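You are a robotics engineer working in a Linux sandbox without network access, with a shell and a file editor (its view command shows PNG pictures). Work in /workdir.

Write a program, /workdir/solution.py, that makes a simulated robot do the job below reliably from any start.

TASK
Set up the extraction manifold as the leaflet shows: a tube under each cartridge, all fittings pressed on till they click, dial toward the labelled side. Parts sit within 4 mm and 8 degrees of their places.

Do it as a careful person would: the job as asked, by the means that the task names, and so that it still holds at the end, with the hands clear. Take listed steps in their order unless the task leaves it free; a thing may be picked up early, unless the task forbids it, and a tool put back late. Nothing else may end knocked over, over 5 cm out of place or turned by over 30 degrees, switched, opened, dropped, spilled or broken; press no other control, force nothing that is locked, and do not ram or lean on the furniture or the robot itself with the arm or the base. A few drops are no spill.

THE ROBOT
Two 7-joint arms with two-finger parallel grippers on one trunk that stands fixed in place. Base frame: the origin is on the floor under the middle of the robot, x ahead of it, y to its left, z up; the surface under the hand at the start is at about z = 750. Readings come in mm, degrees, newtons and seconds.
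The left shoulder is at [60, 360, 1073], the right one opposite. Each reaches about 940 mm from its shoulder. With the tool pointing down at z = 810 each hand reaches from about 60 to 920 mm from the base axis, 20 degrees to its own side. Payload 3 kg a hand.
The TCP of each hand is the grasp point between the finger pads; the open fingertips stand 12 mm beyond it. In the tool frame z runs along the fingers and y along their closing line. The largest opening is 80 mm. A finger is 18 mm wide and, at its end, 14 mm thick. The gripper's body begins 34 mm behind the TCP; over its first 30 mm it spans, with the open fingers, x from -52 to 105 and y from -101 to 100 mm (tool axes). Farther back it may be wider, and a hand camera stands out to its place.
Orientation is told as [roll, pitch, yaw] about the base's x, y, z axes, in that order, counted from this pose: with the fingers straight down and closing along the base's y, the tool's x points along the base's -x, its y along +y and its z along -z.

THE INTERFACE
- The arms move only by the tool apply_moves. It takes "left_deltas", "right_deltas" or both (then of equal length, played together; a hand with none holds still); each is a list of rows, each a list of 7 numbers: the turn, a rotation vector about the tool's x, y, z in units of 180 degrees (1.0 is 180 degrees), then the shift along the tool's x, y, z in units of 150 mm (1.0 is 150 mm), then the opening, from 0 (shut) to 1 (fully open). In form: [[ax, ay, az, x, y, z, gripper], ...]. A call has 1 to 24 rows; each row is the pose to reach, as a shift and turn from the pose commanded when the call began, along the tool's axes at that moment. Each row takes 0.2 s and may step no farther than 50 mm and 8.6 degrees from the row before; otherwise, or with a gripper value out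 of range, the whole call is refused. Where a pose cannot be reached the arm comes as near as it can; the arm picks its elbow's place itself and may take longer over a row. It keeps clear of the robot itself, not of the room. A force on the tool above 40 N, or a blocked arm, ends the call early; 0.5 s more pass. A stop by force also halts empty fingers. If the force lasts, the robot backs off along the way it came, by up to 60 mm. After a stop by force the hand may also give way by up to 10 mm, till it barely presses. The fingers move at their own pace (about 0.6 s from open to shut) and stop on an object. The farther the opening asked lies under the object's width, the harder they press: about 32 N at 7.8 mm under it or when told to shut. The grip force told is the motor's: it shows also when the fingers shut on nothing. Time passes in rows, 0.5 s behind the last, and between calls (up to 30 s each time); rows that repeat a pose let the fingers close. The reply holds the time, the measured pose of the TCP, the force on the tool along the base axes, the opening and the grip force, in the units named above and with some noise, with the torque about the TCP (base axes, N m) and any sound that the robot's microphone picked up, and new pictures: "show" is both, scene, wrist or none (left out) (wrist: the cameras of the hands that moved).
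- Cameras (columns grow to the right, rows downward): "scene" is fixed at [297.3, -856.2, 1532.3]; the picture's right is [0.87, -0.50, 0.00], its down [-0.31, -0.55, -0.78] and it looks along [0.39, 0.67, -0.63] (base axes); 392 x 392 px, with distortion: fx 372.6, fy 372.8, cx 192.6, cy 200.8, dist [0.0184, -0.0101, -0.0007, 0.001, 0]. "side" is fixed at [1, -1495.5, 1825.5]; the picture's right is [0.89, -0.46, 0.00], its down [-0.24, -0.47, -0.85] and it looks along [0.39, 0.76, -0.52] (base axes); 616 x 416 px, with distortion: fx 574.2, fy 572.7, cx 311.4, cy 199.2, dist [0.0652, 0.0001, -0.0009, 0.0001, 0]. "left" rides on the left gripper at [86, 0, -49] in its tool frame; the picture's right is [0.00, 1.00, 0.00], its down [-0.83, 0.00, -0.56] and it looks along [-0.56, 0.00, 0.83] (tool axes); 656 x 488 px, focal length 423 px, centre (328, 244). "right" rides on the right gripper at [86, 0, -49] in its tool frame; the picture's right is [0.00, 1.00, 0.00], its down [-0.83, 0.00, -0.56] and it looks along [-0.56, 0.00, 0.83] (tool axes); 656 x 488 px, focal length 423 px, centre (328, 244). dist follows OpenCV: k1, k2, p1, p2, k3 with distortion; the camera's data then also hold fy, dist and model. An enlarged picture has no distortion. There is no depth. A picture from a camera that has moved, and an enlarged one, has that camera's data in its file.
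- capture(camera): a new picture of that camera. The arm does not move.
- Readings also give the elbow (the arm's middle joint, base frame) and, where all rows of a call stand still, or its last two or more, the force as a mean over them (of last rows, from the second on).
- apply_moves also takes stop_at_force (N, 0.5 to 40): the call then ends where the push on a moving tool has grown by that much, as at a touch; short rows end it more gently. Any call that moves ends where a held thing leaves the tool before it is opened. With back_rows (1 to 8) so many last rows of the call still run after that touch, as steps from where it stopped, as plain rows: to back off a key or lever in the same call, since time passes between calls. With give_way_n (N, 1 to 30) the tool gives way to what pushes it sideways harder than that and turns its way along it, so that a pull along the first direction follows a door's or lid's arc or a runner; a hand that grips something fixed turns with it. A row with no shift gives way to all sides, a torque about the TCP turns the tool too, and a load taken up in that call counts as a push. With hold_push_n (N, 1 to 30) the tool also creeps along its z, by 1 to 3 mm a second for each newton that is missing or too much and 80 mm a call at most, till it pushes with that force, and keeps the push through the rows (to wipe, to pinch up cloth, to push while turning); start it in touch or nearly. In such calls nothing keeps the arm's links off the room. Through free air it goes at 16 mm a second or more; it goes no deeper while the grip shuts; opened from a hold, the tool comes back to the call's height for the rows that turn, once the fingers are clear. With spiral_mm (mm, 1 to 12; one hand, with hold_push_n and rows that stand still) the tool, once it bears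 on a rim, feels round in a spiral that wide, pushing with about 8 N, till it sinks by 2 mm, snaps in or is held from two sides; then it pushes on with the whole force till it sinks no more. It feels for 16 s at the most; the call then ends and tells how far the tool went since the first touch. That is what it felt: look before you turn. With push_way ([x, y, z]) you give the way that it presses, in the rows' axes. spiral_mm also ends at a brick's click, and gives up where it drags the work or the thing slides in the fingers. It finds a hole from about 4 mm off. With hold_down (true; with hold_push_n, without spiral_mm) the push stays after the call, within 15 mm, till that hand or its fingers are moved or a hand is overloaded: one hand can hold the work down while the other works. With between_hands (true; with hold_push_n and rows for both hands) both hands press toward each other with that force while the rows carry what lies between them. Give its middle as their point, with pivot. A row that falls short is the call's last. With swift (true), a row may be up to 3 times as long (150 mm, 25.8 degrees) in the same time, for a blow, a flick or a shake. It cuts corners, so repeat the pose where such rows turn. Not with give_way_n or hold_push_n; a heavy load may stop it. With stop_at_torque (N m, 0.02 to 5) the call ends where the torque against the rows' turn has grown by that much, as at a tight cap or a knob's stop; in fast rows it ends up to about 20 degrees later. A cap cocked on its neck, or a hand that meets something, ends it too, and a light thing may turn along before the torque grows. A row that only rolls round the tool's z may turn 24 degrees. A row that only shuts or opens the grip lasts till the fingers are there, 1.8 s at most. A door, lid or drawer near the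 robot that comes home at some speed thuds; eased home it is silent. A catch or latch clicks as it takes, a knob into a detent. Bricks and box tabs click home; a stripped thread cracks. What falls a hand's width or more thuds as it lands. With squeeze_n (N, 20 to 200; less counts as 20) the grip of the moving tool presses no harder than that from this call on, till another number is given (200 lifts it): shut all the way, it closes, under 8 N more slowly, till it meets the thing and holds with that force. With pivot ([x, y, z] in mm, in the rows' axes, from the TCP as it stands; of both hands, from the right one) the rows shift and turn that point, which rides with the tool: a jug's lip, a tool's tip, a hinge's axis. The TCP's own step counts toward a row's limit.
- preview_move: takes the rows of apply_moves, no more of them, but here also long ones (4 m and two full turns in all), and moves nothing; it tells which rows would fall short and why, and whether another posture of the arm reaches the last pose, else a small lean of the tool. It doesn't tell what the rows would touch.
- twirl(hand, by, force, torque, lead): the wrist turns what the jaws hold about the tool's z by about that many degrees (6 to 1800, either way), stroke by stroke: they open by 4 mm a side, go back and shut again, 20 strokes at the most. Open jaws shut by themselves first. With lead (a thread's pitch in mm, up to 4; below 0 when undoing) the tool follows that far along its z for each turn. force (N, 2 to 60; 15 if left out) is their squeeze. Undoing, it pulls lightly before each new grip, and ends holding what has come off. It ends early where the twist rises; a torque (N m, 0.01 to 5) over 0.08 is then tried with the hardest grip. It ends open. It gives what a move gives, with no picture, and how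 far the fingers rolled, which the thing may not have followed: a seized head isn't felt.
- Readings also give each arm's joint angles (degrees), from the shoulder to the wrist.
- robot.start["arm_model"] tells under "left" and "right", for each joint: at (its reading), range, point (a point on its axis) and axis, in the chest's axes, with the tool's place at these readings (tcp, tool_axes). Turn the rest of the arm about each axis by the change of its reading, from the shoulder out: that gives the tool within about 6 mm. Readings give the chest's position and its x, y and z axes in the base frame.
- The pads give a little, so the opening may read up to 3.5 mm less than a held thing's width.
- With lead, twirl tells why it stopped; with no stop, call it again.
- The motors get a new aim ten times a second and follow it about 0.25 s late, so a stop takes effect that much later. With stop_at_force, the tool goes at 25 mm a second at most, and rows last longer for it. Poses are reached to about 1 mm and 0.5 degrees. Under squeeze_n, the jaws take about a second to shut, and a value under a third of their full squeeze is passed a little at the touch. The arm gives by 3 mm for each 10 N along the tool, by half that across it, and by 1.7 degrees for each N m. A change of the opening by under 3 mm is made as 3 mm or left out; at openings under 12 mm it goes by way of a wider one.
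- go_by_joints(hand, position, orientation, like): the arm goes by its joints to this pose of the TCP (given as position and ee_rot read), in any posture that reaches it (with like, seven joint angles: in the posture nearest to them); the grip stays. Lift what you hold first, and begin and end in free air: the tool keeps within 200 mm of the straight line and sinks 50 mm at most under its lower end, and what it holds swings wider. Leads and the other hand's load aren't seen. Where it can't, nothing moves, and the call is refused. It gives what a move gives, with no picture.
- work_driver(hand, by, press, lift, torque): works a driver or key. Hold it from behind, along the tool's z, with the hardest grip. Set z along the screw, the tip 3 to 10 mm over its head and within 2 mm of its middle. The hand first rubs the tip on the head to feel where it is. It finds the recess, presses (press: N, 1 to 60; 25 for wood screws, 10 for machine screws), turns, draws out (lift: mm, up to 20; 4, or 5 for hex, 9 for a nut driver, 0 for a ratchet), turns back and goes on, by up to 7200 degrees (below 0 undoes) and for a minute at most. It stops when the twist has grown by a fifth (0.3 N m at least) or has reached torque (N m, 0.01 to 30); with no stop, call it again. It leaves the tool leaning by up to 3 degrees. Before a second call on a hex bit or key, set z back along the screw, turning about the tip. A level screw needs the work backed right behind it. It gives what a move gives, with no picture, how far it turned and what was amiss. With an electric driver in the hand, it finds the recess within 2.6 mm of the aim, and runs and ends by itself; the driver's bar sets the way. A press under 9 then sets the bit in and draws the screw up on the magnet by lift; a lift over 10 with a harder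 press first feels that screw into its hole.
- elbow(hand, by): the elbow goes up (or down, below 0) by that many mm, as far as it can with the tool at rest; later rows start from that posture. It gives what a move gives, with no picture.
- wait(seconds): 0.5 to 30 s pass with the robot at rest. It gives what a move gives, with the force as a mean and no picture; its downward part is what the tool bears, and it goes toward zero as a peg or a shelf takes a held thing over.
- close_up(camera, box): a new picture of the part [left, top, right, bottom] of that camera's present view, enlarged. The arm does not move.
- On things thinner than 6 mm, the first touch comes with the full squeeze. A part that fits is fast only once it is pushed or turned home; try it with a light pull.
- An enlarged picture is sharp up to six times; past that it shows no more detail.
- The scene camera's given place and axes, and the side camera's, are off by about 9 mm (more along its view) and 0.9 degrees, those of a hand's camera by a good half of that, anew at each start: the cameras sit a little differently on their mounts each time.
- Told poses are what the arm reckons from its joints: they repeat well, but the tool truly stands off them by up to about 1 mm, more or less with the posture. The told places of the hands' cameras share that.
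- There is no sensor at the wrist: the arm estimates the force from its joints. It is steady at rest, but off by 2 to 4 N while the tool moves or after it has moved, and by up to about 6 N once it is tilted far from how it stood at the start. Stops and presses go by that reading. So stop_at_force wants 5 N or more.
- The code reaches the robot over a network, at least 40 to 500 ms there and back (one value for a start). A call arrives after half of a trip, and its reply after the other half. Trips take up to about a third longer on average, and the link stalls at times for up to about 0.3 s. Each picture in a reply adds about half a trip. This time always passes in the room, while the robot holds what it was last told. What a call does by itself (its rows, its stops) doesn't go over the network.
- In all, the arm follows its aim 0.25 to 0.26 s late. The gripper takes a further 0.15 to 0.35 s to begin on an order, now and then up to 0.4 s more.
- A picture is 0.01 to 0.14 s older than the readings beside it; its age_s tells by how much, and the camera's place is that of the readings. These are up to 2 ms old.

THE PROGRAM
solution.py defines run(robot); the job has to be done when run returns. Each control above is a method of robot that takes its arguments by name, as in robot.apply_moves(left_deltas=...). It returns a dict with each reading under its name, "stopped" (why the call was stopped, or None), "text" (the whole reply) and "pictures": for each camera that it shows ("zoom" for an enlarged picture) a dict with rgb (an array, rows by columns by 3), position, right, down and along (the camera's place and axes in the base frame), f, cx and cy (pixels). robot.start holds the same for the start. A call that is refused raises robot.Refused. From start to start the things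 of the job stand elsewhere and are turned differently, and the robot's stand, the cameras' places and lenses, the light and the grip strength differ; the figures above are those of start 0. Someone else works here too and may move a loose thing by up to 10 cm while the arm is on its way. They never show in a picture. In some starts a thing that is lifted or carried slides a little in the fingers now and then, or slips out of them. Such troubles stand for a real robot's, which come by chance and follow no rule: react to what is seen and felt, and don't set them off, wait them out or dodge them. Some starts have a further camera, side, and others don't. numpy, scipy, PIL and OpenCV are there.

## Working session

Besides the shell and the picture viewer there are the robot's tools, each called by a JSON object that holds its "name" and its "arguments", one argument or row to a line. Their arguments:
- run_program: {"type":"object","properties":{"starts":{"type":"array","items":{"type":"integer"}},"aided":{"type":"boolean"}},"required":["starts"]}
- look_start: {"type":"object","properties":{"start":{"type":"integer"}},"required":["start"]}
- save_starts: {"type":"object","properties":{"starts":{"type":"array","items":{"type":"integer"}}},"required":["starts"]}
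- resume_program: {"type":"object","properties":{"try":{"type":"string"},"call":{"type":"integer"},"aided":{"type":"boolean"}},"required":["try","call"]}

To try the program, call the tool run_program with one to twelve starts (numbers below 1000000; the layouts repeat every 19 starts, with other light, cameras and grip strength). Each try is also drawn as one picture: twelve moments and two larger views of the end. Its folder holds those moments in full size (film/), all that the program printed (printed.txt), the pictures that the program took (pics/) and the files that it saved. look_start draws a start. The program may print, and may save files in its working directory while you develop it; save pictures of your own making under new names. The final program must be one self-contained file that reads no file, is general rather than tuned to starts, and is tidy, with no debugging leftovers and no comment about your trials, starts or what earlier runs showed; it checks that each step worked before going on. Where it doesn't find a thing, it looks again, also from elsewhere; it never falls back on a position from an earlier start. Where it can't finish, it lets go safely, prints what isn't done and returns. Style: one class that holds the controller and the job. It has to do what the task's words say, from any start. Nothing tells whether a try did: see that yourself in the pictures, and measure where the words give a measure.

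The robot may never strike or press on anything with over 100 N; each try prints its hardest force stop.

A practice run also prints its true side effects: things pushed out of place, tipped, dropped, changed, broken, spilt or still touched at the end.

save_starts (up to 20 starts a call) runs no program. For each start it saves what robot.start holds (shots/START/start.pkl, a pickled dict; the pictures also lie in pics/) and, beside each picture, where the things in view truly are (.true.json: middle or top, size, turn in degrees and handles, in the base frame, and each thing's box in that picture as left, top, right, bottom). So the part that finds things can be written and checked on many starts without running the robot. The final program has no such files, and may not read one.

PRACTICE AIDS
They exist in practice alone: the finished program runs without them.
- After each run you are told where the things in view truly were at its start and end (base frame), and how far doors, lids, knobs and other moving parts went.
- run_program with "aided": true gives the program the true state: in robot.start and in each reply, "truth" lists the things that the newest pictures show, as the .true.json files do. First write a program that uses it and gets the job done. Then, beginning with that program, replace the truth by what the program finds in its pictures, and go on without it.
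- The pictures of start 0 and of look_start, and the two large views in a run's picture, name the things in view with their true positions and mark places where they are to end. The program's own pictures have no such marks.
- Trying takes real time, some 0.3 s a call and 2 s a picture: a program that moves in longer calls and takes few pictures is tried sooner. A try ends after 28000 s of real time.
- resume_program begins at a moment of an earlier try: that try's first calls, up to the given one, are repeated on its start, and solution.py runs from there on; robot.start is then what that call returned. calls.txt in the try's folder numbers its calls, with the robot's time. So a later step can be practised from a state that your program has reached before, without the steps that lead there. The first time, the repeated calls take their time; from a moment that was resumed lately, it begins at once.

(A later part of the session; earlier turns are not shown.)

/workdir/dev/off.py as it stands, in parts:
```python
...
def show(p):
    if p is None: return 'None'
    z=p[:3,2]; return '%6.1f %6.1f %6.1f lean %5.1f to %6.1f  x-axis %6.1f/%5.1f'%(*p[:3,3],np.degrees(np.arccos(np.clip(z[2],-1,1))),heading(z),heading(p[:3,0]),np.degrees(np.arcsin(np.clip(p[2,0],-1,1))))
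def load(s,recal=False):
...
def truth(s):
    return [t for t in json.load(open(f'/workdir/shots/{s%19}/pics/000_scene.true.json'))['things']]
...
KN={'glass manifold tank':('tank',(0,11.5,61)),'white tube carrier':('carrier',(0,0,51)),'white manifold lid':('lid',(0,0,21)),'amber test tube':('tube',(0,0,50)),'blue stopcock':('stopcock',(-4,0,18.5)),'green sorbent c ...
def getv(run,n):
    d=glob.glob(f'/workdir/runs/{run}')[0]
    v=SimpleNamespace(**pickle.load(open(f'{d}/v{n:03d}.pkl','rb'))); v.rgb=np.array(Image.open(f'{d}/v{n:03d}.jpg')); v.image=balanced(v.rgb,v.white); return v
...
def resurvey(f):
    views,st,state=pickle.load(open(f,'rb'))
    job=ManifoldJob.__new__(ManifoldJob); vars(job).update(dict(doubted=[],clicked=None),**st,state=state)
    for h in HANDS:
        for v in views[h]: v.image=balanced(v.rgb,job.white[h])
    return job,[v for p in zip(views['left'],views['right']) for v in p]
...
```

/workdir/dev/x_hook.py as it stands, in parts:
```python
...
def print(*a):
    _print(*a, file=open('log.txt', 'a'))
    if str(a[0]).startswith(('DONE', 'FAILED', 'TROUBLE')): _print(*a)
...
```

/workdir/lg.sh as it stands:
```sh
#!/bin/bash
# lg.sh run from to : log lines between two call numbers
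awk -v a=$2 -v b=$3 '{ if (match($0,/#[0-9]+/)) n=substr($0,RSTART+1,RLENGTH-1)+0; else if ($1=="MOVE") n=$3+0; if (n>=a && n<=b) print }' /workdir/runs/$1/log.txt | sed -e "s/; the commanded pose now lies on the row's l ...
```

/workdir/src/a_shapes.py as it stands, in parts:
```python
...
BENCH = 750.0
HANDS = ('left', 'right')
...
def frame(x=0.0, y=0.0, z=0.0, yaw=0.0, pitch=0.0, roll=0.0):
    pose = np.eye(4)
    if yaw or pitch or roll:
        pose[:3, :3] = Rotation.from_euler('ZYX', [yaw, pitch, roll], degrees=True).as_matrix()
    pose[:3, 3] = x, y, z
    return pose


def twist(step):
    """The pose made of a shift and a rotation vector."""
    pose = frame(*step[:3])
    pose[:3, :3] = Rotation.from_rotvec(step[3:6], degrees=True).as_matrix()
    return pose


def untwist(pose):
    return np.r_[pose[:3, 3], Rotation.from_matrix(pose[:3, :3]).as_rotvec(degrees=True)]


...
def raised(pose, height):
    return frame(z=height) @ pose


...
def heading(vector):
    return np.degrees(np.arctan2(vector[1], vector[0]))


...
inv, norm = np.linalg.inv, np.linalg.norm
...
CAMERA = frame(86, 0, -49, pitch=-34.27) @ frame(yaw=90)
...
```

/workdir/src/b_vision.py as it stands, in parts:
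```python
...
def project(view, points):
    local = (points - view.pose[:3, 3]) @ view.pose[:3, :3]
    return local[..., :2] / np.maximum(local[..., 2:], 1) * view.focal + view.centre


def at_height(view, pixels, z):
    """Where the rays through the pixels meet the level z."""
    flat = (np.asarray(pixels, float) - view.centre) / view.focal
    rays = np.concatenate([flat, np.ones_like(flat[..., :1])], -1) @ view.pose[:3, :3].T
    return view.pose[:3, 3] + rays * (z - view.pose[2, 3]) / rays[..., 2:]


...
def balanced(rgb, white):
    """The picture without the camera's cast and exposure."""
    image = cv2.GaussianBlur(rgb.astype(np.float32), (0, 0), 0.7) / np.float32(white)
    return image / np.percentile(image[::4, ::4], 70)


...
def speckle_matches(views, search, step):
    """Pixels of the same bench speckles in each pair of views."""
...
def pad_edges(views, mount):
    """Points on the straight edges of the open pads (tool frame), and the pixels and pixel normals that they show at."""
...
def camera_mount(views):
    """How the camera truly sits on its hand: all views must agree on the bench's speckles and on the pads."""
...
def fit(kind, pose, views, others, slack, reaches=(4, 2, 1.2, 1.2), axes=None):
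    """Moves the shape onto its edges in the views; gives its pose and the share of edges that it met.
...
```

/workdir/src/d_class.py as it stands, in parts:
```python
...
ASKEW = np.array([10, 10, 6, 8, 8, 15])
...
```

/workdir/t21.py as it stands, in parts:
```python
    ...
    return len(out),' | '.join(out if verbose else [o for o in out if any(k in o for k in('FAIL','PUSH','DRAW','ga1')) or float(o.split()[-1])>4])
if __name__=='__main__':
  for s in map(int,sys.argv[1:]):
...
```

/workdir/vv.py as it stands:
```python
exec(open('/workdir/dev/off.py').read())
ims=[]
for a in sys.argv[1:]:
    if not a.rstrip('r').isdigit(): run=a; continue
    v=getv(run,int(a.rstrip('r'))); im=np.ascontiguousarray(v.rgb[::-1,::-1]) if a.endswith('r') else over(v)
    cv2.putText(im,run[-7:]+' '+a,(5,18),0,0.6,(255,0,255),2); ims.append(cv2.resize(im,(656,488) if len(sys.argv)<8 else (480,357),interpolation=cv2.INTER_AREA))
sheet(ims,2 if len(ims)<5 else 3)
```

View /workdir/v.png

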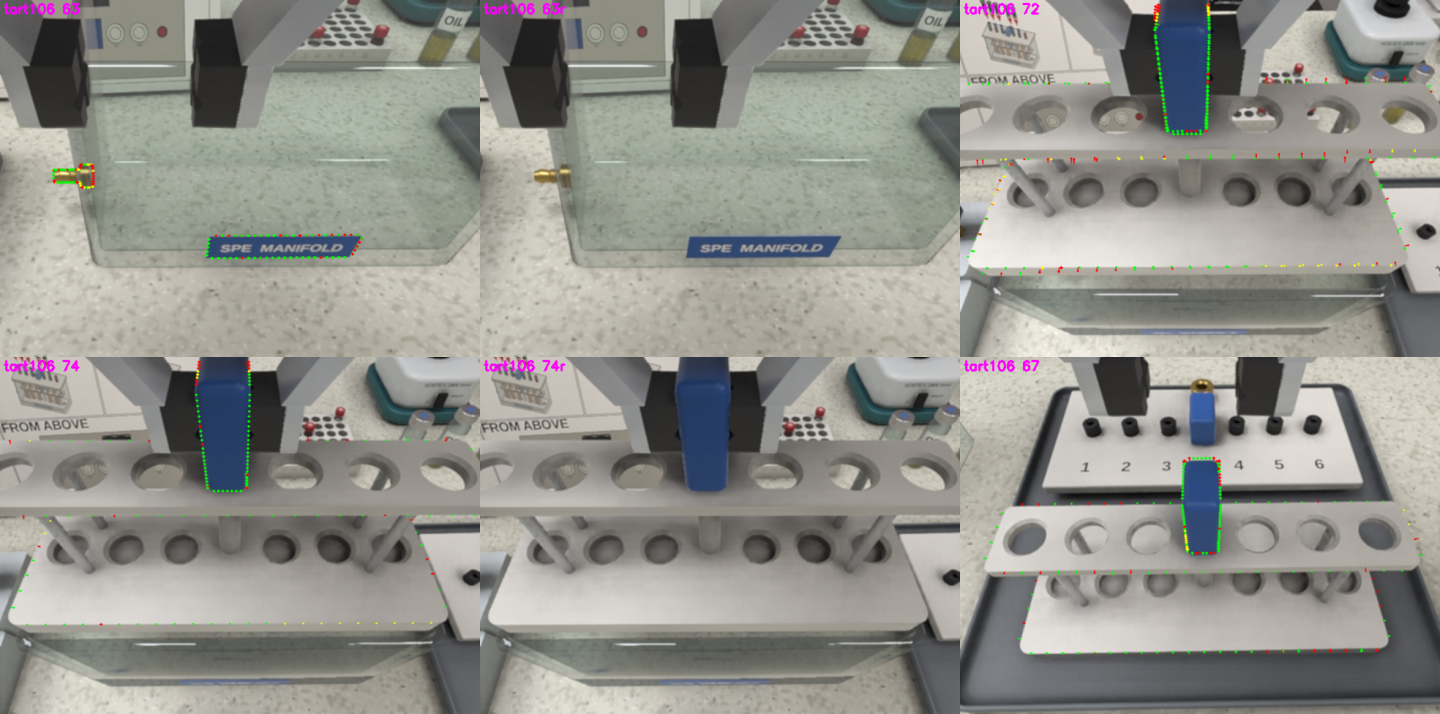

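```bash
cd /workdir && export OMP_NUM_THREADS=1 && ls runs/019_start106 | grep -v "^v\|^state" ; cat > t62.py <<'E'
exec(open('/workdir/dev/off.py').read())
for d in sorted(glob.glob('runs/'+sys.argv[1]+'*')):
    s=int(d.split('start')[1]); T={t['name']:t for t in truth(s)}
    out=[]
    for kind,key in (('tank','glass manifold tank'),('carrier','white tube carrier'),('lid','white manifold lid')):
        t=[x for x in truth(s) if key in x['name']][0]
        true=frame(*t['middle'],t['turn']+90 if 'turn' in t else 0)@frame(*-np.array(KN[key][1]))
        for f in sorted(glob.glob(d+'/v*.pkl')):
            v=pickle.load(open(f,'rb'))
            fs=[x for x in v['fits'] if x['kind']==kind]
            if fs:
                e=lambda p:'%5.1f %5.1f %5.1f'%(*(inv(true)@p)[:2,3],(heading((inv(true)@p)[:3,0])+90)%180-90)
                out.append('%s %s %.2f [%s] <- [%s]'%(kind[:2],f[-7:-4],fs[0]['score'],e(fs[0]['pose']),e(fs[0]['before']))); break
    print(s,' | '.join(out))
E
python - <<'E'
import json
print(json.load(open('/workdir/shots/0/pics/000_scene.true.json'))['things'][0])
E
```

```text
calls.txt
film
film.png
log.txt
pics
printed.txt
solution.py
survey0099.pkl
survey0142.pkl
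survey0194.pkl
survey0227.pkl
survey0261.pkl
{'name': 'glass manifold tank', 'centre': [772.0, -186.0, 811.0], 'size': [232.0, 96.0, 122.0], 'yaw': -94.0, 'tilt': 0, 'foot_top_z': [750.0, 872.0], 'box': [189, 179, 255, 263]}
```

```bash
cd /workdir && export OMP_NUM_THREADS=1 && sed -i "s/t\['middle'\],t\['turn'\]+90 if 'turn' in t else 0/t['centre'],t['yaw']+90/" t62.py && python t62.py 019; python t62.py 017
```

```text
100 ta 062 0.72 [  1.7  -0.3  -0.3] <- [  1.6   0.8   0.4] | ca 066 0.79 [  0.6  -0.1   0.1] <- [  0.6  -0.2   0.1] | li 165 0.80 [  1.6  -0.3   0.0] <- [  1.5  -0.8   0.1]
101 ta 032 0.75 [  0.7   0.3   0.3] <- [  0.9   0.4   0.2] | ca 034 0.82 [  0.4  -0.2   0.4] <- [ -0.1  -0.0   0.4] | li 132 0.79 [  0.5  -0.3   0.4] <- [  0.1  -0.2   0.5]
102 ta 051 0.74 [ -0.5  -0.2  -0.1] <- [ -0.4  -0.3  -0.0] | ca 053 0.78 [ -1.2  -0.8   0.2] <- [ -1.5  -0.5   0.2] | li 151 0.78 [ -1.2  -0.2   0.3] <- [ -2.0   0.4   0.3]
103 ta 081 0.76 [  0.3   0.7  -0.0] <- [  0.0   0.2  -0.1] | ca 092 0.81 [  0.3   0.4  -0.4] <- [ -0.1   0.3  -0.4] | li 219 0.83 [  0.4   0.7  -0.4] <- [ -0.3   0.3  -0.6]
104 ta 059 0.69 [  0.5   0.1  -0.0] <- [  0.8   0.4   0.0] | ca 061 0.78 [  0.3   0.1   0.0] <- [ -0.1   0.6   0.1] | li 159 0.77 [ -0.3  -0.3   0.1] <- [ -0.7   0.1   0.1]
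105 ta 169 0.78 [  0.5   0.2  -0.3] <- [  0.8   0.6  -0.4] | ca 173 0.85 [  0.1   0.7  -0.3] <- [ -0.3   0.7  -0.2] | li 271 0.79 [  0.7   0.8  -0.2] <- [  0.2   0.3  -0.3]
106 ta 063 0.60 [ -2.4   0.6  -0.3] <- [ -0.9   2.1  -0.7] | ca 067 0.50 [ -3.2  -1.0  -0.8] <- [ -1.0  -0.0  -0.5] | li 302 0.53 [ -2.3  -0.9  -0.3] <- [  0.5  -0.7  -0.5]
107 ta 159 0.69 [ -1.3  -0.1   0.4] <- [  0.8   0.4   0.2] | ca 163 0.79 [ -0.1  -0.2  -0.7] <- [ -0.4   0.7  -0.6]
108 ta 059 0.68 [  0.8   0.6  -0.2] <- [  1.5   1.0  -0.4] | ca 061 0.75 [  0.6   0.1   0.4] <- [  0.6   1.0   0.4] | li 161 0.74 [  0.6   0.0   0.4] <- [  0.8   0.4   0.2]
109 ta 187 0.65 [  0.7   0.7  -0.1] <- [  0.7   1.3   0.2] | ca 200 0.74 [  0.8  -0.2  -0.6] <- [  0.3  -0.5  -0.5] | li 365 0.76 [  0.6  -0.1  -0.5] <- [  0.4  -0.7  -0.5]
114 ta 111 0.78 [  2.1  -0.5   0.0] <- [  2.2   0.3  -0.0] | ca 122 0.84 [  1.6  -1.3  -0.4] <- [  1.7  -0.4  -0.6] | li 386 0.79 [  0.9  -1.4  -0.5] <- [  1.4   0.1  -0.5]
115 ta 097 0.68 [  0.2  -0.4  -0.1] <- [  0.1  -0.1  -0.3] | ca 108 0.77 [ -0.4  -0.6  -0.3] <- [ -0.6  -0.2  -0.4] | li 215 0.80 [  0.4  -0.7  -0.3] <- [ -0.1  -1.0  -0.3]
0 ta 088 0.74 [  1.0  -1.4   0.2] <- [ -0.7  -1.8  -0.3] | ca 101 0.75 [ -0.2  -1.0  -0.5] <- [ -1.1  -2.7  -0.5] | li 278 0.79 [ -0.4  -1.1  -0.5] <- [ -1.5  -2.8  -0.8]
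1 ta 089 0.68 [ -1.3   0.2  -0.1] <- [ -0.9  -0.2  -0.2] | ca 100 0.77 [ -0.8  -0.3  -0.4] <- [ -1.3   0.3  -0.4] | li 183 0.75 [  0.0  -0.8  -0.3] <- [ -1.4  -0.2  -0.3]
10 ta 216 0.75 [  0.1   0.9  -0.3] <- [ -0.3   0.6  -0.5] | ca 220 0.81 [ -0.4   0.6  -0.1] <- [ -0.3   0.6  -0.1]
12 
14 ta 174 0.74 [ -0.0   1.4  -0.0] <- [  1.4   2.5  -0.0] | ca 187 0.82 [  0.8   0.7  -0.4] <- [  0.8   0.3  -0.4]
4 ta 038 0.73 [  0.3   0.9   0.1] <- [  0.6   0.9   0.1] | ca 042 0.83 [  0.6   0.5  -0.1] <- [  0.2   0.5  -0.2] | li 124 0.83 [  0.6   0.5  -0.1] <- [ -0.0   0.2  -0.2]
5 ta 034 0.72 [  0.4  -0.1  -0.1] <- [  1.4   0.7  -0.0] | ca 036 0.80 [ -0.5  -0.0   0.2] <- [ -0.4   0.0   0.2] | li 123 0.81 [  0.2  -0.5   0.2] <- [  0.1  -0.7   0.2]
7 ta 050 0.71 [  0.5   0.3  -0.1] <- [  0.3   0.5   0.0] | ca 052 0.78 [ -0.4  -0.8   0.3] <- [ -0.8  -0.3   0.4] | li 134 0.80 [ -0.6  -0.1   0.3] <- [ -1.2   0.8   0.2]
```

```bash
cd /workdir && export OMP_NUM_THREADS=1 && ls runs/019_start106/pics | head -8; cat runs/019_start106/pics/$(ls runs/019_start106/pics | grep json | head -1); cat > t63.py <<'E'
exec(open('/workdir/dev/off.py').read())
for d in sorted(glob.glob('runs/'+sys.argv[1]+'*')):
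  first=True
  for f in sorted(glob.glob(d+'/survey*.pkl'))[:2]:
    job,views=resurvey(f)
    if first: print(d[-3:],'stored',untwist(job.mount['left']),untwist(job.mount['right'])); first=False
    o=[]
    for k in (0,1):
        vs=views[k::2]
        for v in vs: v.pose=v.told
        m=camera_mount(vs); o.append(untwist(m)); o.append(len(pad_edges(vs,m)[0]))
    print('     again',*o)
E
python t63.py 019_start10[0-7]
```

```text
000_left.json
000_left.png
000_right.json
000_right.png
000_scene.json
000_scene.png
000_side.json
000_side.png
{"position": [470.7, 236.5, 1149.7], "right": [0.0012, 1.0, 0.0017], "down": [0.8274, -0.0019, 0.5616], "along": [0.5616, 0.0007, -0.8274], "f": 422.9, "cx": 328.0, "cy": 244.0, "age_s": 0.048}100 stored [-2.29 -0.81  7.37 -0.39  0.03 -0.01] [-0.41 -1.42  6.11 -0.1  -0.2   0.2 ]
     again [-1.3  -0.89  8.43 -0.43 -0.1   0.48] 24 [-0.46 -1.41  6.04 -0.08 -0.2   0.19] 24
     again [-2.2  -0.82  6.93 -0.39 -0.02  0.03] 24 [-0.36 -1.42  5.94 -0.07 -0.23  0.2 ] 24
101 stored [-0.71 -2.97 -3.39  0.23  0.16 -0.27] [-3.55  2.91  8.09  0.21 -0.19  0.12]
     again [-0.79 -2.94 -3.44  0.25  0.19 -0.28] 24 [-3.5   2.91  7.97  0.21 -0.22  0.14] 24
102 stored [ 3.57 -4.71 -9.2   0.19 -0.35  0.03] [-0.99  3.96  6.45  0.26  0.07 -0.7 ]
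     again [ 3.59 -4.7  -9.21  0.18 -0.38  0.02] 24 [-1.02  3.79  6.2   0.21  0.08 -0.68] 24
     again [ 3.57 -4.75 -9.18  0.15 -0.37  0.03] 24 [-0.98  3.96  6.57  0.26  0.06 -0.69] 23
103 stored [ 3.21 -1.02  4.04 -0.45  0.52 -0.13] [-0.91 -2.55 -0.68 -0.13  0.23 -0.32]
     again [ 3.07 -0.99  4.05 -0.44  0.56 -0.16] 24 [-0.95 -2.64 -0.84 -0.13  0.24 -0.32] 24
     again [ 3.14 -1.19  3.65 -0.47  0.55 -0.14] 24 [-0.97 -2.75 -1.06 -0.16  0.25 -0.33] 24
104 stored [ 3.97 -3.07 -6.35  0.05 -0.01  0.13] [-1.41 -8.65 -2.11 -0.38  0.64  0.28]
     again [ 3.81 -3.27 -6.77  0.03  0.05  0.13] 24 [-1.3  -8.86 -2.57 -0.41  0.61  0.34] 24
     again [ 3.99 -3.03 -6.33  0.07 -0.02  0.18] 24 [-1.33 -8.64 -2.12 -0.37  0.62  0.32] 24
105 stored [ 0.18 -2.36  0.24  0.23  0.2  -0.35] [-2.47  3.4  -7.88 -0.63  0.06 -0.47]
     again [ 0.07 -2.35  0.2   0.23  0.23 -0.4 ] 24 [-2.56  3.38 -7.91 -0.62  0.08 -0.51] 24
     again [-0.02 -2.3   0.34  0.25  0.27 -0.4 ] 24 [-2.5   3.36 -7.85 -0.65  0.07 -0.49] 24
106 stored [ 4.01 -3.81 -3.93 -0.43 -0.21 -0.15] [-3.84  5.52  0.61 -0.47 -0.4   0.14]
     again [ 4.08 -3.81 -3.84 -0.45 -0.23 -0.12] 24 [-3.87  5.48  0.41 -0.49 -0.4   0.13] 24
     again [ 3.99 -3.81 -3.96 -0.43 -0.22 -0.16] 24 [-3.81  5.68  0.57 -0.38 -0.41  0.13] 23
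107 stored [-3.34 -0.96  1.52 -0.   -0.18  0.31] [-3.14  2.18 -2.57  0.23  0.02  0.18]
     again [-2.97 -0.73  2.12  0.04 -0.2   0.31] 24 [-3.13  2.2  -2.62  0.25  0.01  0.19] 23
     again [-3.4  -1.09  1.09 -0.   -0.18  0.31] 23 [-3.19  2.28 -2.57  0.28  0.01  0.12] 24
```

```bash
cd /workdir && export OMP_NUM_THREADS=1 && cat > t64.py <<'E'
exec(open('/workdir/dev/off.py').read())
for run,ns in (('019_start106',(21,63,67,107,302)),('019_start100',(62,66,165))):
  for n in ns:
    v=getv(run,n); f=v.fits[0]
    p,sc=fit(f['kind'],f['pose'],[v],f['others'],ASKEW,(4,3,2,1.2,1.2,1.2))
    print(run,n,f['kind'],'%.2f'%f['score'],show(f['pose']),'\n      free %.2f'%sc,show(p),'f',v.focal,v.centre)
E
python t64.py; grep "fit v" runs/019_start106/log.txt | awk '{printf "%s:%s:%s ",$2,$3,$4}'
```

```text
019_start106 21 tube 0.80  645.9  244.6  754.3 lean   0.2 to  -98.0  x-axis    0.1/  0.0 
      free 0.77  646.2  243.9  755.3 lean   0.8 to  126.7  x-axis    0.1/  0.5 f 1018.1 [344.8 258.1]
019_start106 63 tank 0.60  615.4 -160.8  750.0 lean   0.0 to  100.3  x-axis   -1.3/  0.0 
      free 0.77  617.4 -161.2  749.3 lean   1.6 to  173.0  x-axis   -1.3/  1.6 f 566.0 [438.5 160.9]
019_start106 67 carrier 0.50  527.8 -451.0  754.0 lean   0.0 to -179.9  x-axis   -0.8/  0.0 
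      free 0.75  528.9 -450.9  752.2 lean   0.5 to -179.2  x-axis   -0.3/  0.5 f 481.9 [316.1 277.6]
019_start106 107 carrier 0.56  532.3 -450.8  754.0 lean   0.0 to -172.1  x-axis   -0.6/  0.0 
      free 0.74  531.6 -450.5  752.0 lean   0.3 to  -32.6  x-axis   -0.9/ -0.3 f 476.1 [307.9 274.2]
019_start106 302 lid 0.53  642.7 -451.9  754.0 lean   0.1 to    4.5  x-axis   -0.3/ -0.1 
      free 0.71  643.7 -451.7  752.0 lean   0.7 to -176.1  x-axis   -0.2/  0.7 f 422.9 [327.5 243.5]
019_start100 62 tank 0.72  617.9  -98.9  750.0 lean   0.0 to -153.4  x-axis   -4.3/  0.0 
      free 0.79  617.9  -98.8  751.0 lean   0.8 to  169.4  x-axis   -4.2/  0.8 f 567.7 [439.8 159.9]
019_start100 66 carrier 0.79  525.6 -395.1  754.0 lean   0.1 to   37.2  x-axis   -4.9/ -0.1 
      free 0.79  525.6 -394.9  754.3 lean   0.1 to -140.6  x-axis   -4.9/  0.1 f 463.6 [324.4 267. ]
019_start100 165 lid 0.80  640.6 -404.5  754.1 lean   0.2 to  131.0  x-axis   -5.0/  0.1 
      free 0.84  640.4 -404.5  754.3 lean   0.1 to  164.1  x-axis   -4.9/  0.1 f 422.9 [327.5 243.5]
v21:tube:0.80 v26:tube:0.80 v34:tube:0.80 v34:rack:0.44 v36:tube:0.74 v36:rack:0.48 v42:tube:0.81 v46:stopcock:0.87 v52:stopcock:0.79 v54:stopcock:0.82 v58:stopcock:0.87 v63:tank:0.60 v67:carrier:0.50 v72:carrier:0.54 v72:carrier:0.77 v72:carrier:0.67 v74:carrier:0.68 v104:tank:0.56 v107:carrier:0.56 v112:carrier:0.55 v112:carrier:0.83 v112:carrier:0.72 v114:carrier:0.74 v147:tank:0.58 v149:carrier:0.62 v154:carrier:0.59 v154:carrier:0.80 v154:carrier:0.64 v156:carrier:0.59 v156:carrier:0.77 v156:carrier:0.64 v162:carrier:0.59 v164:tube:0.72 v166:tube:0.62 v171:tube:0.61 v171:tube:0.81 v171:tube:0.69 v173:tube:0.58 v173:tube:0.77 v173:tube:0.61 v179:tube:0.59 v181:tube:0.32 v197:tube:0.71 v202:tube:0.58 v202:tube:0.81 v202:tube:0.69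 v204:tube:0.67 v206:tube:0.60 v206:tube:0.78 v206:tube:0.63 v212:tube:0.58 v214:tube:0.26 v232:tube:0.70 v239:tube:0.61 v239:tube:0.82 v239:tube:0.63 v241:tube:0.64 v248:tube:0.35 v267:tube:0.76 v272:tube:0.83 v274:tube:0.82 v280:tube:0.82 v282:tube:0.82 v287:tube:0.74 v289:tube:0.81 v295:tube:0.84 v298:tank:0.64 v302:lid:0.53 v307:lid:0.70 v309:lid:0.79 v314:lid:0.69 v318:stopcock:0.79 v329:stopcock:0.48 v329:stopcock:0.82 v329:stopcock:0.78 v337:stopcock:0.84 v341:stopcock:0.83 v343:stopcock:0.77 v354:stopcock:0.69 v358:stopcock:0.77 v358:lid:0.14 
```

```bash
cd /workdir && export OMP_NUM_THREADS=1 && cat > t65.py <<'E'
exec(open('/workdir/dev/off.py').read())
def mount7(views):
    def misses(error):
        for view in views:
            view.pose = raised(view.told @ twist(error), error[6])
        apart = [at_height(first, pairs[:, 0], BENCH) - at_height(second, pairs[:, 1], BENCH) for first, second, pairs in matches]
        on_hand = SimpleNamespace(pose=CAMERA @ twist(error), focal=views[0].focal, centre=views[0].centre)
        beside = np.repeat(((project(on_hand, points) - pixels) * normals).sum(1), 40)
        return np.concatenate([each[:, :2].ravel() for each in apart] + [beside, error / [10, 10, 10, 1, 1, 1, 2]])
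    error, (points, pixels, normals) = np.zeros(7), (np.zeros((0, size)) for size in (3, 2, 2))
    for search, step in ((26, 1.0), (5, 0.7)):
        matches = speckle_matches(views, search, step)
        error = least_squares(misses, error, loss='soft_l1', f_scale=0.5).x
        points, pixels, normals = pad_edges(views, twist(error))
        error = least_squares(misses, error, loss='soft_l1', f_scale=0.7).x
        r=misses(error)
    n=sum(len(m[2]) for m in matches)*2
    return error,np.median(np.abs(r[:n])),np.abs(r[n:-7]).mean()
def first_views(d):
    out={h:[] for h in HANDS}
    for f in sorted(glob.glob(d+'/pics/0*.json')):
        h=f[:-5].split('_')[-1]; n=int(os.path.basename(f)[:3])
        if h in HANDS and 0<n<17 and len(out[h])<5:
            p=json.load(open(f)); rgb=np.array(Image.open(f[:-5]+'.png').convert('RGB'))
            told=frame(*p['position']); told[:3,:3]=Rotation.from_matrix(np.c_[p['right'],p['down'],p['along']]).as_matrix()
            white=np.median((out[h][0].rgb if out[h] else rgb).reshape(-1,3),0)+1
            out[h].append(SimpleNamespace(rgb=rgb,image=balanced(rgb,white),told=told,pose=told,focal=p['f'],centre=np.array([p['cx'],p['cy']])-.5))
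    return out
if __name__=='__main__':
  for d in sorted(glob.glob('runs/'+sys.argv[1]+'*')):
    V=first_views(d)
    for h in HANDS:
        e,a,b=mount7(V[h]); 
        for v in V[h]: v.pose=v.told
        print(d[-3:],h[0],len(V[h]),e,'%.2f %.2f'%(a,b),'  six',untwist(camera_mount(V[h])),flush=True)
E
python t65.py 019_start10[0-5] > o1.txt & python t65.py '019_start1[01][6-9]' > o2.txt; python t65.py 019_start11[45] >> o2.txt; wait; cat o1.txt o2.txt
```

```text
100 l 5 [-2.34 -0.89  7.18 -0.44  0.03 -0.01 -0.73] 0.17 0.09   six [-2.29 -0.81  7.37 -0.39  0.03 -0.01]
100 r 4 [-0.36 -1.48  6.04 -0.14 -0.21  0.22 -0.69] 0.13 0.07   six [-0.4  -1.42  6.05 -0.1  -0.21  0.2 ]
101 l 5 [-0.7  -2.9  -3.39  0.27  0.15 -0.27  0.63] 0.21 0.08   six [-0.71 -2.97 -3.39  0.23  0.16 -0.27]
101 r 5 [-3.54  2.88  8.05  0.18 -0.19  0.12 -0.44] 0.18 0.14   six [-3.55  2.91  8.09  0.21 -0.19  0.12]
102 l 5 [ 3.53 -4.77 -9.25  0.15 -0.35  0.01 -0.52] 0.14 0.12   six [ 3.57 -4.71 -9.2   0.19 -0.35  0.03]
102 r 4 [-0.91  3.96  6.41  0.26  0.05 -0.65 -0.01] 0.22 0.10   six [-0.92  3.96  6.43  0.26  0.05 -0.65]
103 l 5 [ 3.16 -1.04  3.97 -0.46  0.52 -0.15 -0.23] 0.22 0.11   six [ 3.21 -1.02  4.04 -0.45  0.52 -0.13]
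103 r 4 [-0.85 -2.58 -0.64 -0.14  0.21 -0.29 -0.32] 0.13 0.09   six [-0.86 -2.55 -0.66 -0.12  0.22 -0.29]
104 l 5 [ 3.95 -3.05 -6.39  0.07 -0.01  0.13  0.25] 0.29 0.08   six [ 3.97 -3.07 -6.35  0.05 -0.01  0.13]
104 r 4 [-1.5  -8.67 -2.17 -0.39  0.66  0.26 -0.05] 0.28 0.13   six [-1.49 -8.67 -2.19 -0.38  0.66  0.26]
105 l 5 [ 0.14 -2.4   0.2   0.2   0.21 -0.36 -0.38] 0.16 0.10   six [ 0.18 -2.36  0.24  0.23  0.2  -0.35]
105 r 5 [-2.47  3.38 -7.9  -0.64  0.06 -0.47 -0.15] 0.18 0.10   six [-2.47  3.4  -7.88 -0.63  0.06 -0.47]
106 l 5 [ 3.96 -3.84 -3.99 -0.45 -0.2  -0.17 -0.25] 0.21 0.08   six [ 4.01 -3.81 -3.93 -0.43 -0.21 -0.15]
106 r 4 [-3.8   5.54  0.55 -0.46 -0.41  0.15  0.41] 0.61 0.16   six [-3.78  5.5   0.55 -0.48 -0.42  0.16]
107 l 5 [-3.36 -1.02  1.37 -0.04 -0.18  0.31 -0.61] 0.29 0.09   six [-3.34 -0.96  1.52 -0.   -0.18  0.31]
107 r 5 [-3.11  2.17 -2.62  0.22  0.02  0.19 -0.17] 0.49 0.12   six [-3.14  2.18 -2.57  0.23  0.02  0.18]
108 l 5 [-0.69  2.54 -2.41 -0.18  0.43  0.17  0.06] 0.22 0.15   six [-0.68  2.54 -2.4  -0.19  0.43  0.17]
108 r 4 [ 2.02  1.72  3.08  0.27  0.25 -0.08  0.08] 0.27 0.09   six [ 2.02  1.72  3.08  0.27  0.25 -0.07]
109 l 4 [-0.65 -0.26 11.9  -0.3  -0.01  0.17  0.42] 0.20 0.09   six [-0.65 -0.3  11.94 -0.33 -0.01  0.17]
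109 r 4 [-1.17  5.42 -1.18 -0.16 -0.25 -0.05 -1.05] 0.14 0.14   six [-1.23  5.52 -1.19 -0.1  -0.24 -0.08]
114 l 5 [-2.48 -2.51  4.6  -0.25 -0.87 -0.26 -0.93] 0.45 0.11   six [-2.46 -2.42  4.71 -0.18 -0.88 -0.26]
114 r 5 [  4.39   2.92 -11.06   0.39   0.55   0.43  -0.78] 0.56 0.11   six [  4.43   3.01 -11.02   0.45   0.54   0.45]
115 l 5 [ 0.5   0.69 -2.29 -0.18  0.32 -0.24  0.15] 0.24 0.16   six [ 0.49  0.68 -2.31 -0.19  0.32 -0.25]
115 r 4 [-4.04 -2.41 10.93  0.53  0.34  0.16 -0.02] 0.24 0.12   six [-4.03 -2.41 10.91  0.53  0.34  0.17]
```

```bash
cd /workdir && ./lg.sh 019_start106 142 215 | grep -v "^ *#.* n1 \| sw " | cut -c1-130; ./lg.sh 019_start106 295 315 | cut -c1-130;  python vv.py 019_start106 162 181 214 248 314 358
```

```text
 found {'tube': 5, 'cartridge': 5, 'stopcock': 5, 'plug': 1, 'gauge': 1, 'rack': 1, 'tank': 1, 'lid': 1, 'carrier': 1}
MOVE call 143 t257 step 0: carrier right -1/16>-2/16 to tank [0. 0. 8.] cost 0.8 
 #145 t261 r go_by n0 p[520. -83.8 900.2] F[ 0.8 -0.7 0.3] o23.6 g0 
 fit v147 tank 0.58 d[-1.7 -1.1 -0. ] r[-0. -0. 0.2]
 fit v149 carrier 0.62 d[-2.4 0.1 -0. ] r[-0. -0. -0.]
 #150 t267 r n3 p[ 531.4 -451.2 870.8] F[0.2 0.8 0.8] o23.6 g0 
 #151 t268 r n5 {F10} p[ 524.3 -450.5 845.7] F[-0.3 0. 0.4] o23.6 g0 
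 fit v154 carrier 0.59 d[-1.5 -0.1 -0.8] r[-0.2 0.8 -0.9]
 fit v154 carrier 0.80 d[-0.2 -0.1 0.1] r[-0.2 0.5 -1. ]
 fit v154 carrier 0.64 d[0.1 0. 0. ] r[-0. -0.1 -0. ]
 #155 t275 r n2 p[ 615.5 -157.7 968.6] F[ 0. 0.4 -1.1] o13.6 g41 
 fit v156 carrier 0.59 d[-0.5 0.2 -0.4] r[0.2 0.2 1. ]
 fit v156 carrier 0.77 d[ 1.5 -0.8 -0.3] r[-0.3 0.3 -0. ]
 fit v156 carrier 0.64 d[ 0.2 -0.1 0.3] r[-0. -0.3 0.1]
 #157 t277 r n3 p[ 615.1 -158. 962.9] F[-1.5 2.7 4. ] o13.6 g41 
 #158 t283 r n21 {F12} p[ 614.5 -158.9 852. ] F[-0.7 0.7 -1.1] o13.6 g42 
 #161 t286 r n4 p[ 614.2 -159. 894.5] F[ 0.2 0.9 -1.3] o24.8 g0 
 fit v162 carrier 0.59 d[-0.2 -0.3 -0. ] r[-0. -0. -0.]
MOVE call 162 t286 step 1: tube 1 right 75/0>88/0 to carrier [ 0. 81. 4.] cost 0.6 
 fit v164 tube 0.72 d[ 0.3 -1.9 -0.2] r[ 1.7 -0. 0.9]
MOVE call 164 t290 step 1: tube 1 right 91/-2>88/0 to carrier [ 0. 81. 4.] cost 0.6 
 fit v166 tube 0.62 d[ 0.4 -0.1 -0. ] r[-0. 0.2 2.6]
 #167 t294 r n3 p[646.5 71.8 868.8] F[-1.2 -0.1 1.5] o24.8 g0 
 #168 t295 r n5 {F10} p[647.8 71.6 843.9] F[-1.3 -0.7 1.2] o24.8 g0 
 fit v171 tube 0.61 d[-0.2 -0.8 -0.9] r[-0.5 0.1 -0.1]
 fit v171 tube 0.81 d[-0.6 -0.1 0.7] r[-1.2 0.3 -2.1]
 fit v171 tube 0.69 d[-0. -0.3 0.5] r[ 0.2 0. -0.9]
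 #172 t302 r n2 p[617.3 -78.9 915.2] F[-0.9 0.3 0.8] o15.2 g41 
 fit v173 tube 0.58 d[-0. -0.3 -0. ] r[-0.2 0. -0.1]
 fit v173 tube 0.77 d[-0.4 1.4 0.1] r[-1.7 0.2 0.8]
 fit v173 tube 0.61 d[-0.1 -0.7 0.4] r[-0.1 0. -0.3]
 #174 t304 r n3 p[617. -78. 908.] F[ 0.4 -0.2 1.3] o15.2 g41 
 #175 t307 r n10 {F12} p[618. -77.9 855.8] F[-0.6 -1.5 1.6] o15.2 g41 
 #178 t310 r n4 p[617.6 -77.9 897.6] F[ 1.4 1. -1.1] o26.0 g0 
 fit v179 tube 0.59 d[ 0.5 -0.8 -0.1] r[ 0.8 0.2 -0. ]
MOVE call 179 t310 step 2: tube 2 right 90/-0>88/0 to carrier [ 0. 53. 4.] cost 0.6 
 fit v181 tube 0.32 d[0.1 1.2 0.2] r[-1.4 0.3 -1.2]
TROUBLE step 2 call 181 the tube is not where it should be
 found {'tube': 5, 'cartridge': 5, 'stopcock': 5, 'plug': 1, 'gauge': 1, 'rack': 1, 'tank': 1, 'lid': 1, 'carrier': 1}
MOVE call 195 t338 step 2: tube 2 right 60/-0>88/0 to carrier [ 0. 53. 4.] cost 0.6 
 fit v197 tube 0.71 d[-0.1 -1.6 -0.2] r[ 1.4 -0.3 1. ]
 #198 t345 r n3 p[645.8 114.3 869.8] F[-0.2 -0.6 1.5] o25.6 g0 
 #199 t347 r n5 {F10} p[644.7 115.4 843.4] F[0.5 0.3 1.9] o25.6 g0 
 fit v202 tube 0.58 d[ 0.1 -0.7 -1.2] r[-0.4 -0. -0. ]
 fit v202 tube 0.81 d[ 0.2 0.6 -1.1] r[-1.9 -0. 0.3]
 fit v202 tube 0.69 d[ 0. -0.2 0.4] r[ 0.2 -0. 0.3]
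MOVE call 202 t352 step 2: tube 2 right 88/1>88/-1 to carrier [ 0. 53. 4.] cost 0.4 
 fit v204 tube 0.67 d[ 0.3 -0. -0.3] r[-0. -0.1 -0.5]
 #205 t356 r n2 p[ 616.8 -106.4 918.1] F[-0.3 0. 0.1] o15.2 g41 
 fit v206 tube 0.60 d[-0.3 0.2 0.4] r[0.1 0.1 0.4]
 fit v206 tube 0.78 d[-0.4 1.1 2.2] r[-0.3 0.1 1.6]
 fit v206 tube 0.63 d[-0. -0.5 0.7] r[ 0.3 -0. 0.3]
 #207 t358 r n3 p[ 617.3 -106.8 910.1] F[-0.8 0.1 2.4] o15.2 g41 
 #208 t361 r n10 {F12} p[ 617.3 -106.9 857.7] F[ 0.7 -0.9 2. ] o15.2 g41 
 #211 t365 r n4 p[ 616.8 -106.6 898.7] F[-0.5 0.2 -1. ] o26.4 g0 
 fit v212 tube 0.58 d[-0.1 -1.6 -0.2] r[ 1.6 -0. 0.1]
MOVE call 212 t365 step 3: tube 3 right 90/-0>88/0 to carrier [ 0. 25. 4.] cost 0.7 
 fit v214 tube 0.26 d[0.3 1.1 0.2] r[-1.2 0.1 -1.2]
TROUBLE step 3 call 214 the tube is not where it should be
MOVE call 295 t493 step 6: lid right -0/0>-2/-0 to tank [ 0. 0. 113.] cost 0.4 
 #296 t498 l n19 sw p[ 327.6 478.8 1101.2] F[ 0. -0.5 -0.8] o25.6 g0 
 #297 t502 r n14 sw p[518.3 -83.4 900.7] F[-0.5 -1.2 1.4] o25.6 g0 
 fit v298 tank 0.64 d[-0.9 -2. -0. ] r[-0. -0. -0.3]
 #299 t503 r n2 sw p[517.9 -83. 930.7] F[-0.7 1.3 0.1] o25.6 g0 
 #300 t505 r go_by n0 p[ 646. -452.5 931.6] F[-1.2 1.4 0.8] o25.6 g0 
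 #301 t506 r n3 p[ 645. -450.7 855.3] F[-1.2 0.1 0.3] o25.6 g0 
 fit v302 lid 0.53 d[-2.9 -0.2 -0. ] r[-0. 0. 0.1]
 #303 t508 r n3 p[ 642.8 -452.7 821. ] F[0. 0.4 2. ] o25.6 g0 
 #304 t510 r n5 {F10} p[ 643.1 -451.5 796. ] F[0.3 0.6 0.9] o25.6 g0 
 #305 t511 r n1 p[ 643. -451.8 796.1] F[-0.8 0.5 1.9] o17.6 g41 
 #306 t514 r n14 sw p[ 615.3 -158.1 933.3] F[-0.2 -0.2 -1.2] o17.6 g41 
 fit v307 lid 0.70 d[ 0.6 -0.1 -1.6] r[-0. -0.6 0.1]
 #308 t515 r n2 p[ 615.1 -158.6 919.5] F[-0.1 0.7 -0.8] o17.6 g41 
 fit v309 lid 0.79 d[ 0.2 0.1 -0.4] r[ 0.1 -0.2 -0. ]
 #310 t517 r n3 p[ 614.6 -158.2 911.2] F[-0.8 0.1 -1.5] o17.6 g41 
 #311 t518 r n1 p[ 614.8 -158.3 906.2] F[ 0.2 0.7 -2. ] o17.6 g41 
 #312 t519 r n1 p[ 614.9 -158.4 906.3] F[-0.5 0.8 0.3] o28.8 g0 
 #313 t520 r n4 p[ 614.5 -158.4 951.3] F[-0.4 -0.3 -0.4] o28.8 g0 
 fit v314 lid 0.69 d[ 0.4 0. -0. ] r[-0. 0. -0.3]
MOVE call 314 t520 step 7: stopcock 5 right 178/51>9/-39 to rack [0. 0. 5.] cost 2.0 
 #315 t522 r n2 sw p[ 614.5 -158.4 951.2] F[-0.6 -0.3 -0.3] o21.6 g0 
```

View /workdir/v.png

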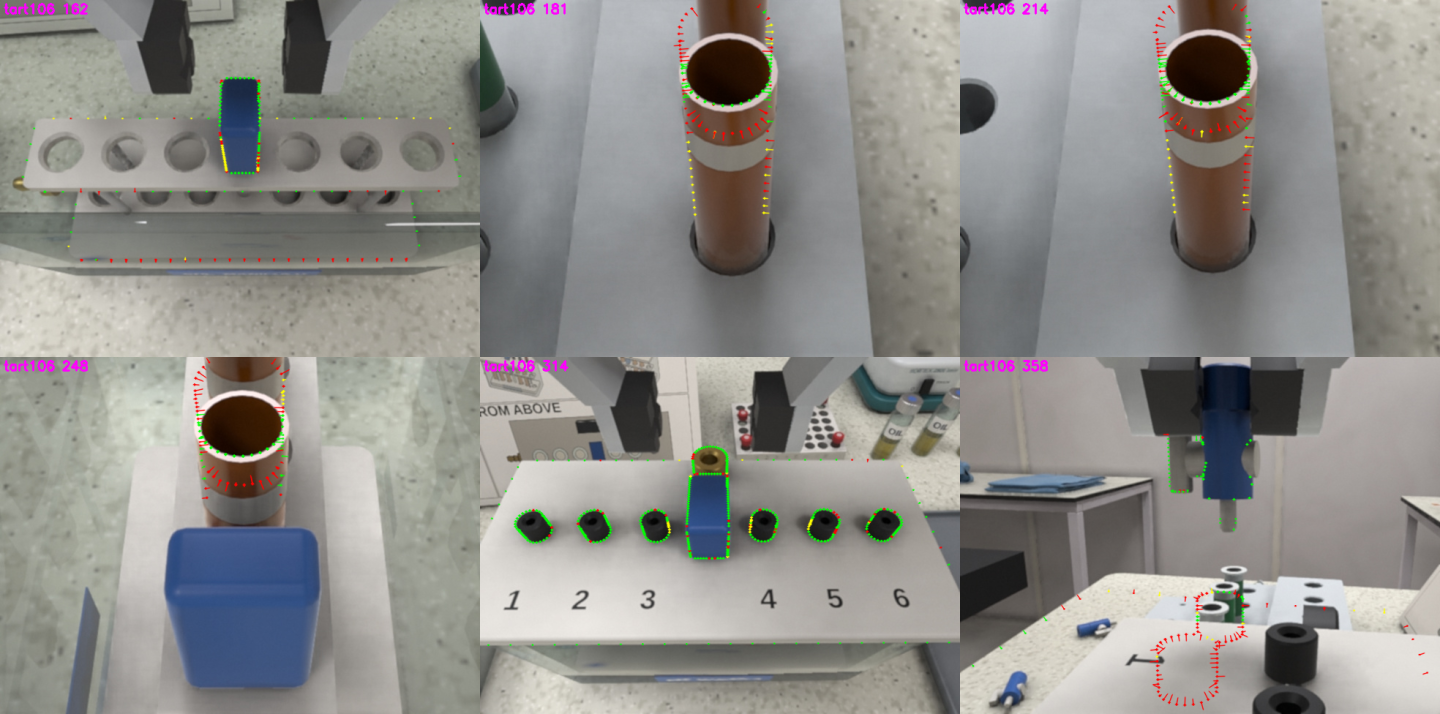

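```bash
cd /workdir && ./lg.sh 019_start106 314 358 | cut -c1-150; python - <<'E'
import json
for t in json.load(open('/workdir/shots/11/pics/000_scene.true.json'))['things']: print(t['name'],t['centre'],t['yaw'])
E
```

```text
MOVE call 314 t520 step 7: stopcock 5 right 178/51>9/-39 to rack [0. 0. 5.] cost 2.0 
 #315 t522 r n2 sw p[ 614.5 -158.4 951.2] F[-0.6 -0.3 -0.3] o21.6 g0 
 #316 t525 r go_by n0 p[ 364.1 -107.7 853.7] F[ 0.3 -0.1 1.5] o21.6 g0 
 #317 t526 r n2 p[ 363.6 -107.5 802.3] F[-1.3 0.3 2.8] o21.6 g0 
 fit v318 stopcock 0.79 d[ 3.2 0.5 -0. ] r[3.2 0. 1.2]
 #319 t528 r n3 p[ 394.3 -110.4 781.3] F[-0.4 0.7 3.2] o21.6 g0 
 #320 t530 r n5 {F10} p[ 414.1 -111.5 765.6] F[-1.1 0.2 1.7] o21.6 g0 
 #321 t531 r n1 p[ 414.1 -110.7 765.7] F[-1.8 0.3 1.9] o10.8 g41 
 #322 t533 r n4 sw p[ 413.6 -110.8 850.1] F[-0.8 -0.2 1.2] o10.4 g41 
 #324 t536 r go_by n0 p[412.6 67.1 832.3] F[-0.3 -0.9 0.4] o10.4 g41 
 #326 t538 r go_by n0 p[488.6 94.4 856.2] F[-0.2 0.3 0.3] o10.4 g41 
 #327 t540 r go_by n0 p[501.3 33.2 850.5] F[0. 0.6 1. ] o10.4 g41 
 #328 t541 r n1 p[501. 33.2 842.9] F[-0.7 0.8 3. ] o10.4 g41 
 fit v329 stopcock 0.48 d[ 0.8 0.8 -2.6] r[ 1. 1.5 -11.9]
 fit v329 stopcock 0.82 d[-8.5 -1.2 -1.1] r[ -2. 8.1 -15.6]
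 fit v329 stopcock 0.78 d[0.1 0.1 0. ] r[ 0.2 0.3 -0.3]
MOVE call 329 t541 step 7: stopcock 5 right 9/-39>89/42 to rack [ -80.7 -112.4 6. ] cost 1.6 
 #330 t544 r n3 sw p[500.5 33. 859.5] F[-0.9 0.2 0.2] o10.4 g41 
 #333 t546 r go_by n0 p[488.1 130.4 845.7] F[ 0.7 0.2 -0.3] o10.4 g41 
 #334 t547 r go_by n0 p[429. 149.3 826.7] F[ 0.9 0.6 -0.1] o10.4 g41 
 #335 t550 r go_by n0 p[432.9 -41. 859.4] F[-2. 1.3 1.1] o10.4 g41 
 #336 t551 r n3 p[431.8 -41.1 783.5] F[-2.4 0.7 2.5] o10.4 g41 
 fit v337 stopcock 0.84 d[-0.5 0.1 0.5] r[-0.3 -0.3 -0.7]
 #338 t553 r n4 {F8} p[431.9 -40.8 766.7] F[-2.4 0.8 3.5] o10.4 g41 stopped in row 4: FORCE 
 #339 t554 r n1 p[431.9 -40.8 766.7] F[-2. 0.6 2.8] o20.8 g0 
 #340 t556 r n4 p[431.9 -41.3 811.3] F[-2.3 1.2 2.1] o20.8 g0 
 fit v341 stopcock 0.83 d[ 1. 0.5 -0. ] r[ 0.4 13. 0.7]
MOVE call 341 t556 step 7: stopcock 5 right 89/51>11/-39 to rack [0. 0. 5.] cost 1.2 
 #342 t558 r n6 sw p[433.3 4.8 803.1] F[-1.3 0.4 3.4] o20.8 g0 
 fit v343 stopcock 0.77 d[ 0.5 0.1 -0.1] r[ 0.2 -0.2 -0. ]
 #344 t560 r n3 p[433.6 -22.7 781.5] F[-3.8 2.7 3. ] o20.8 g0 
 #345 t562 r n5 {F10} p[432.9 -42.7 765.5] F[-2.8 2.7 2.2] o20.8 g0 
 #346 t563 r n1 p[434. -41.7 767.6] F[-1.5 2.6 8. ] o10.4 g41 
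 #347 t564 r n5 sw p[432.8 -42.2 875.3] F[-2.6 1.2 1.8] o10.4 g41 
 #349 t567 r go_by n0 p[412.6 163.6 833.9] F[-1.1 -0.2 -0.7] o10.4 g41 
 #351 t568 r go_by n0 p[483.7 146.3 859.7] F[-0.7 0.5 0.2] o10.4 g41 
 #352 t570 r go_by n0 p[502.6 33.5 877.7] F[-0.1 1.2 -0.1] o10.4 g41 
 #353 t571 r n2 p[502.7 32.2 842.6] F[-0.5 0.4 1.1] o10.4 g41 
 fit v354 stopcock 0.69 d[ 1.2 0.8 -4. ] r[0.6 2.1 0.7]
MOVE call 354 t571 step 7: stopcock 5 right 11/-39>99/-41 to lid [ 0. 81. 20.] cost 0.4 
 #355 t573 r n5 sw p[502.1 32. 952.5] F[-0.4 0.1 -0.9] o10.4 g41 
 #356 t578 r go_by n0 p[619.7 -89. 952.9] F[ 0.6 1.5 -2.1] o10.4 g41 
 #357 t579 r n1 p[619.7 -88.6 947.1] F[ 0.1 0.5 -0.9] o10.4 g41 
 fit v358 stopcock 0.77 d[ 0.5 -0.9 -0.1] r[-0.9 -0.9 -0.7]
 fit v358 lid 0.14 d[-1.5 0.5 0.1] r[ 0. 0. -0.]
TROUBLE step 7 call 358 the lid is not where it was
FAILED step 7 KeyboardInterrupt('too many') 
glass manifold tank [618.0, -150.0, 811.0] -91.0
white tube carrier [531.0, -450.0, 805.0] -90.0
white manifold lid [645.0, -451.0, 775.0] -90.0
amber test tube [646.0, 244.0, 804.0] -90.0
amber test tube [646.0, 202.0, 804.0] -90.0
amber test tube [646.0, 160.0, 804.0] -90.0
amber test tube [646.0, 118.0, 804.0] -90.0
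amber test tube [646.0, 76.0, 804.0] -90.0
blue stopcock [445.0, 190.0, 755.0] -44.0
green sorbent cartridge [617.0, 324.0, 759.0] -25.0
blue stopcock [434.0, 8.0, 755.0] 113.0
green sorbent cartridge [556.0, 297.0, 759.0] 135.0
blue stopcock [467.0, -155.0, 755.0] -173.0
green sorbent cartridge [580.0, 160.0, 792.0] -90.0
blue stopcock [529.0, -48.0, 755.0] 69.0
green sorbent cartridge [580.0, 118.0, 792.0] -90.0
```

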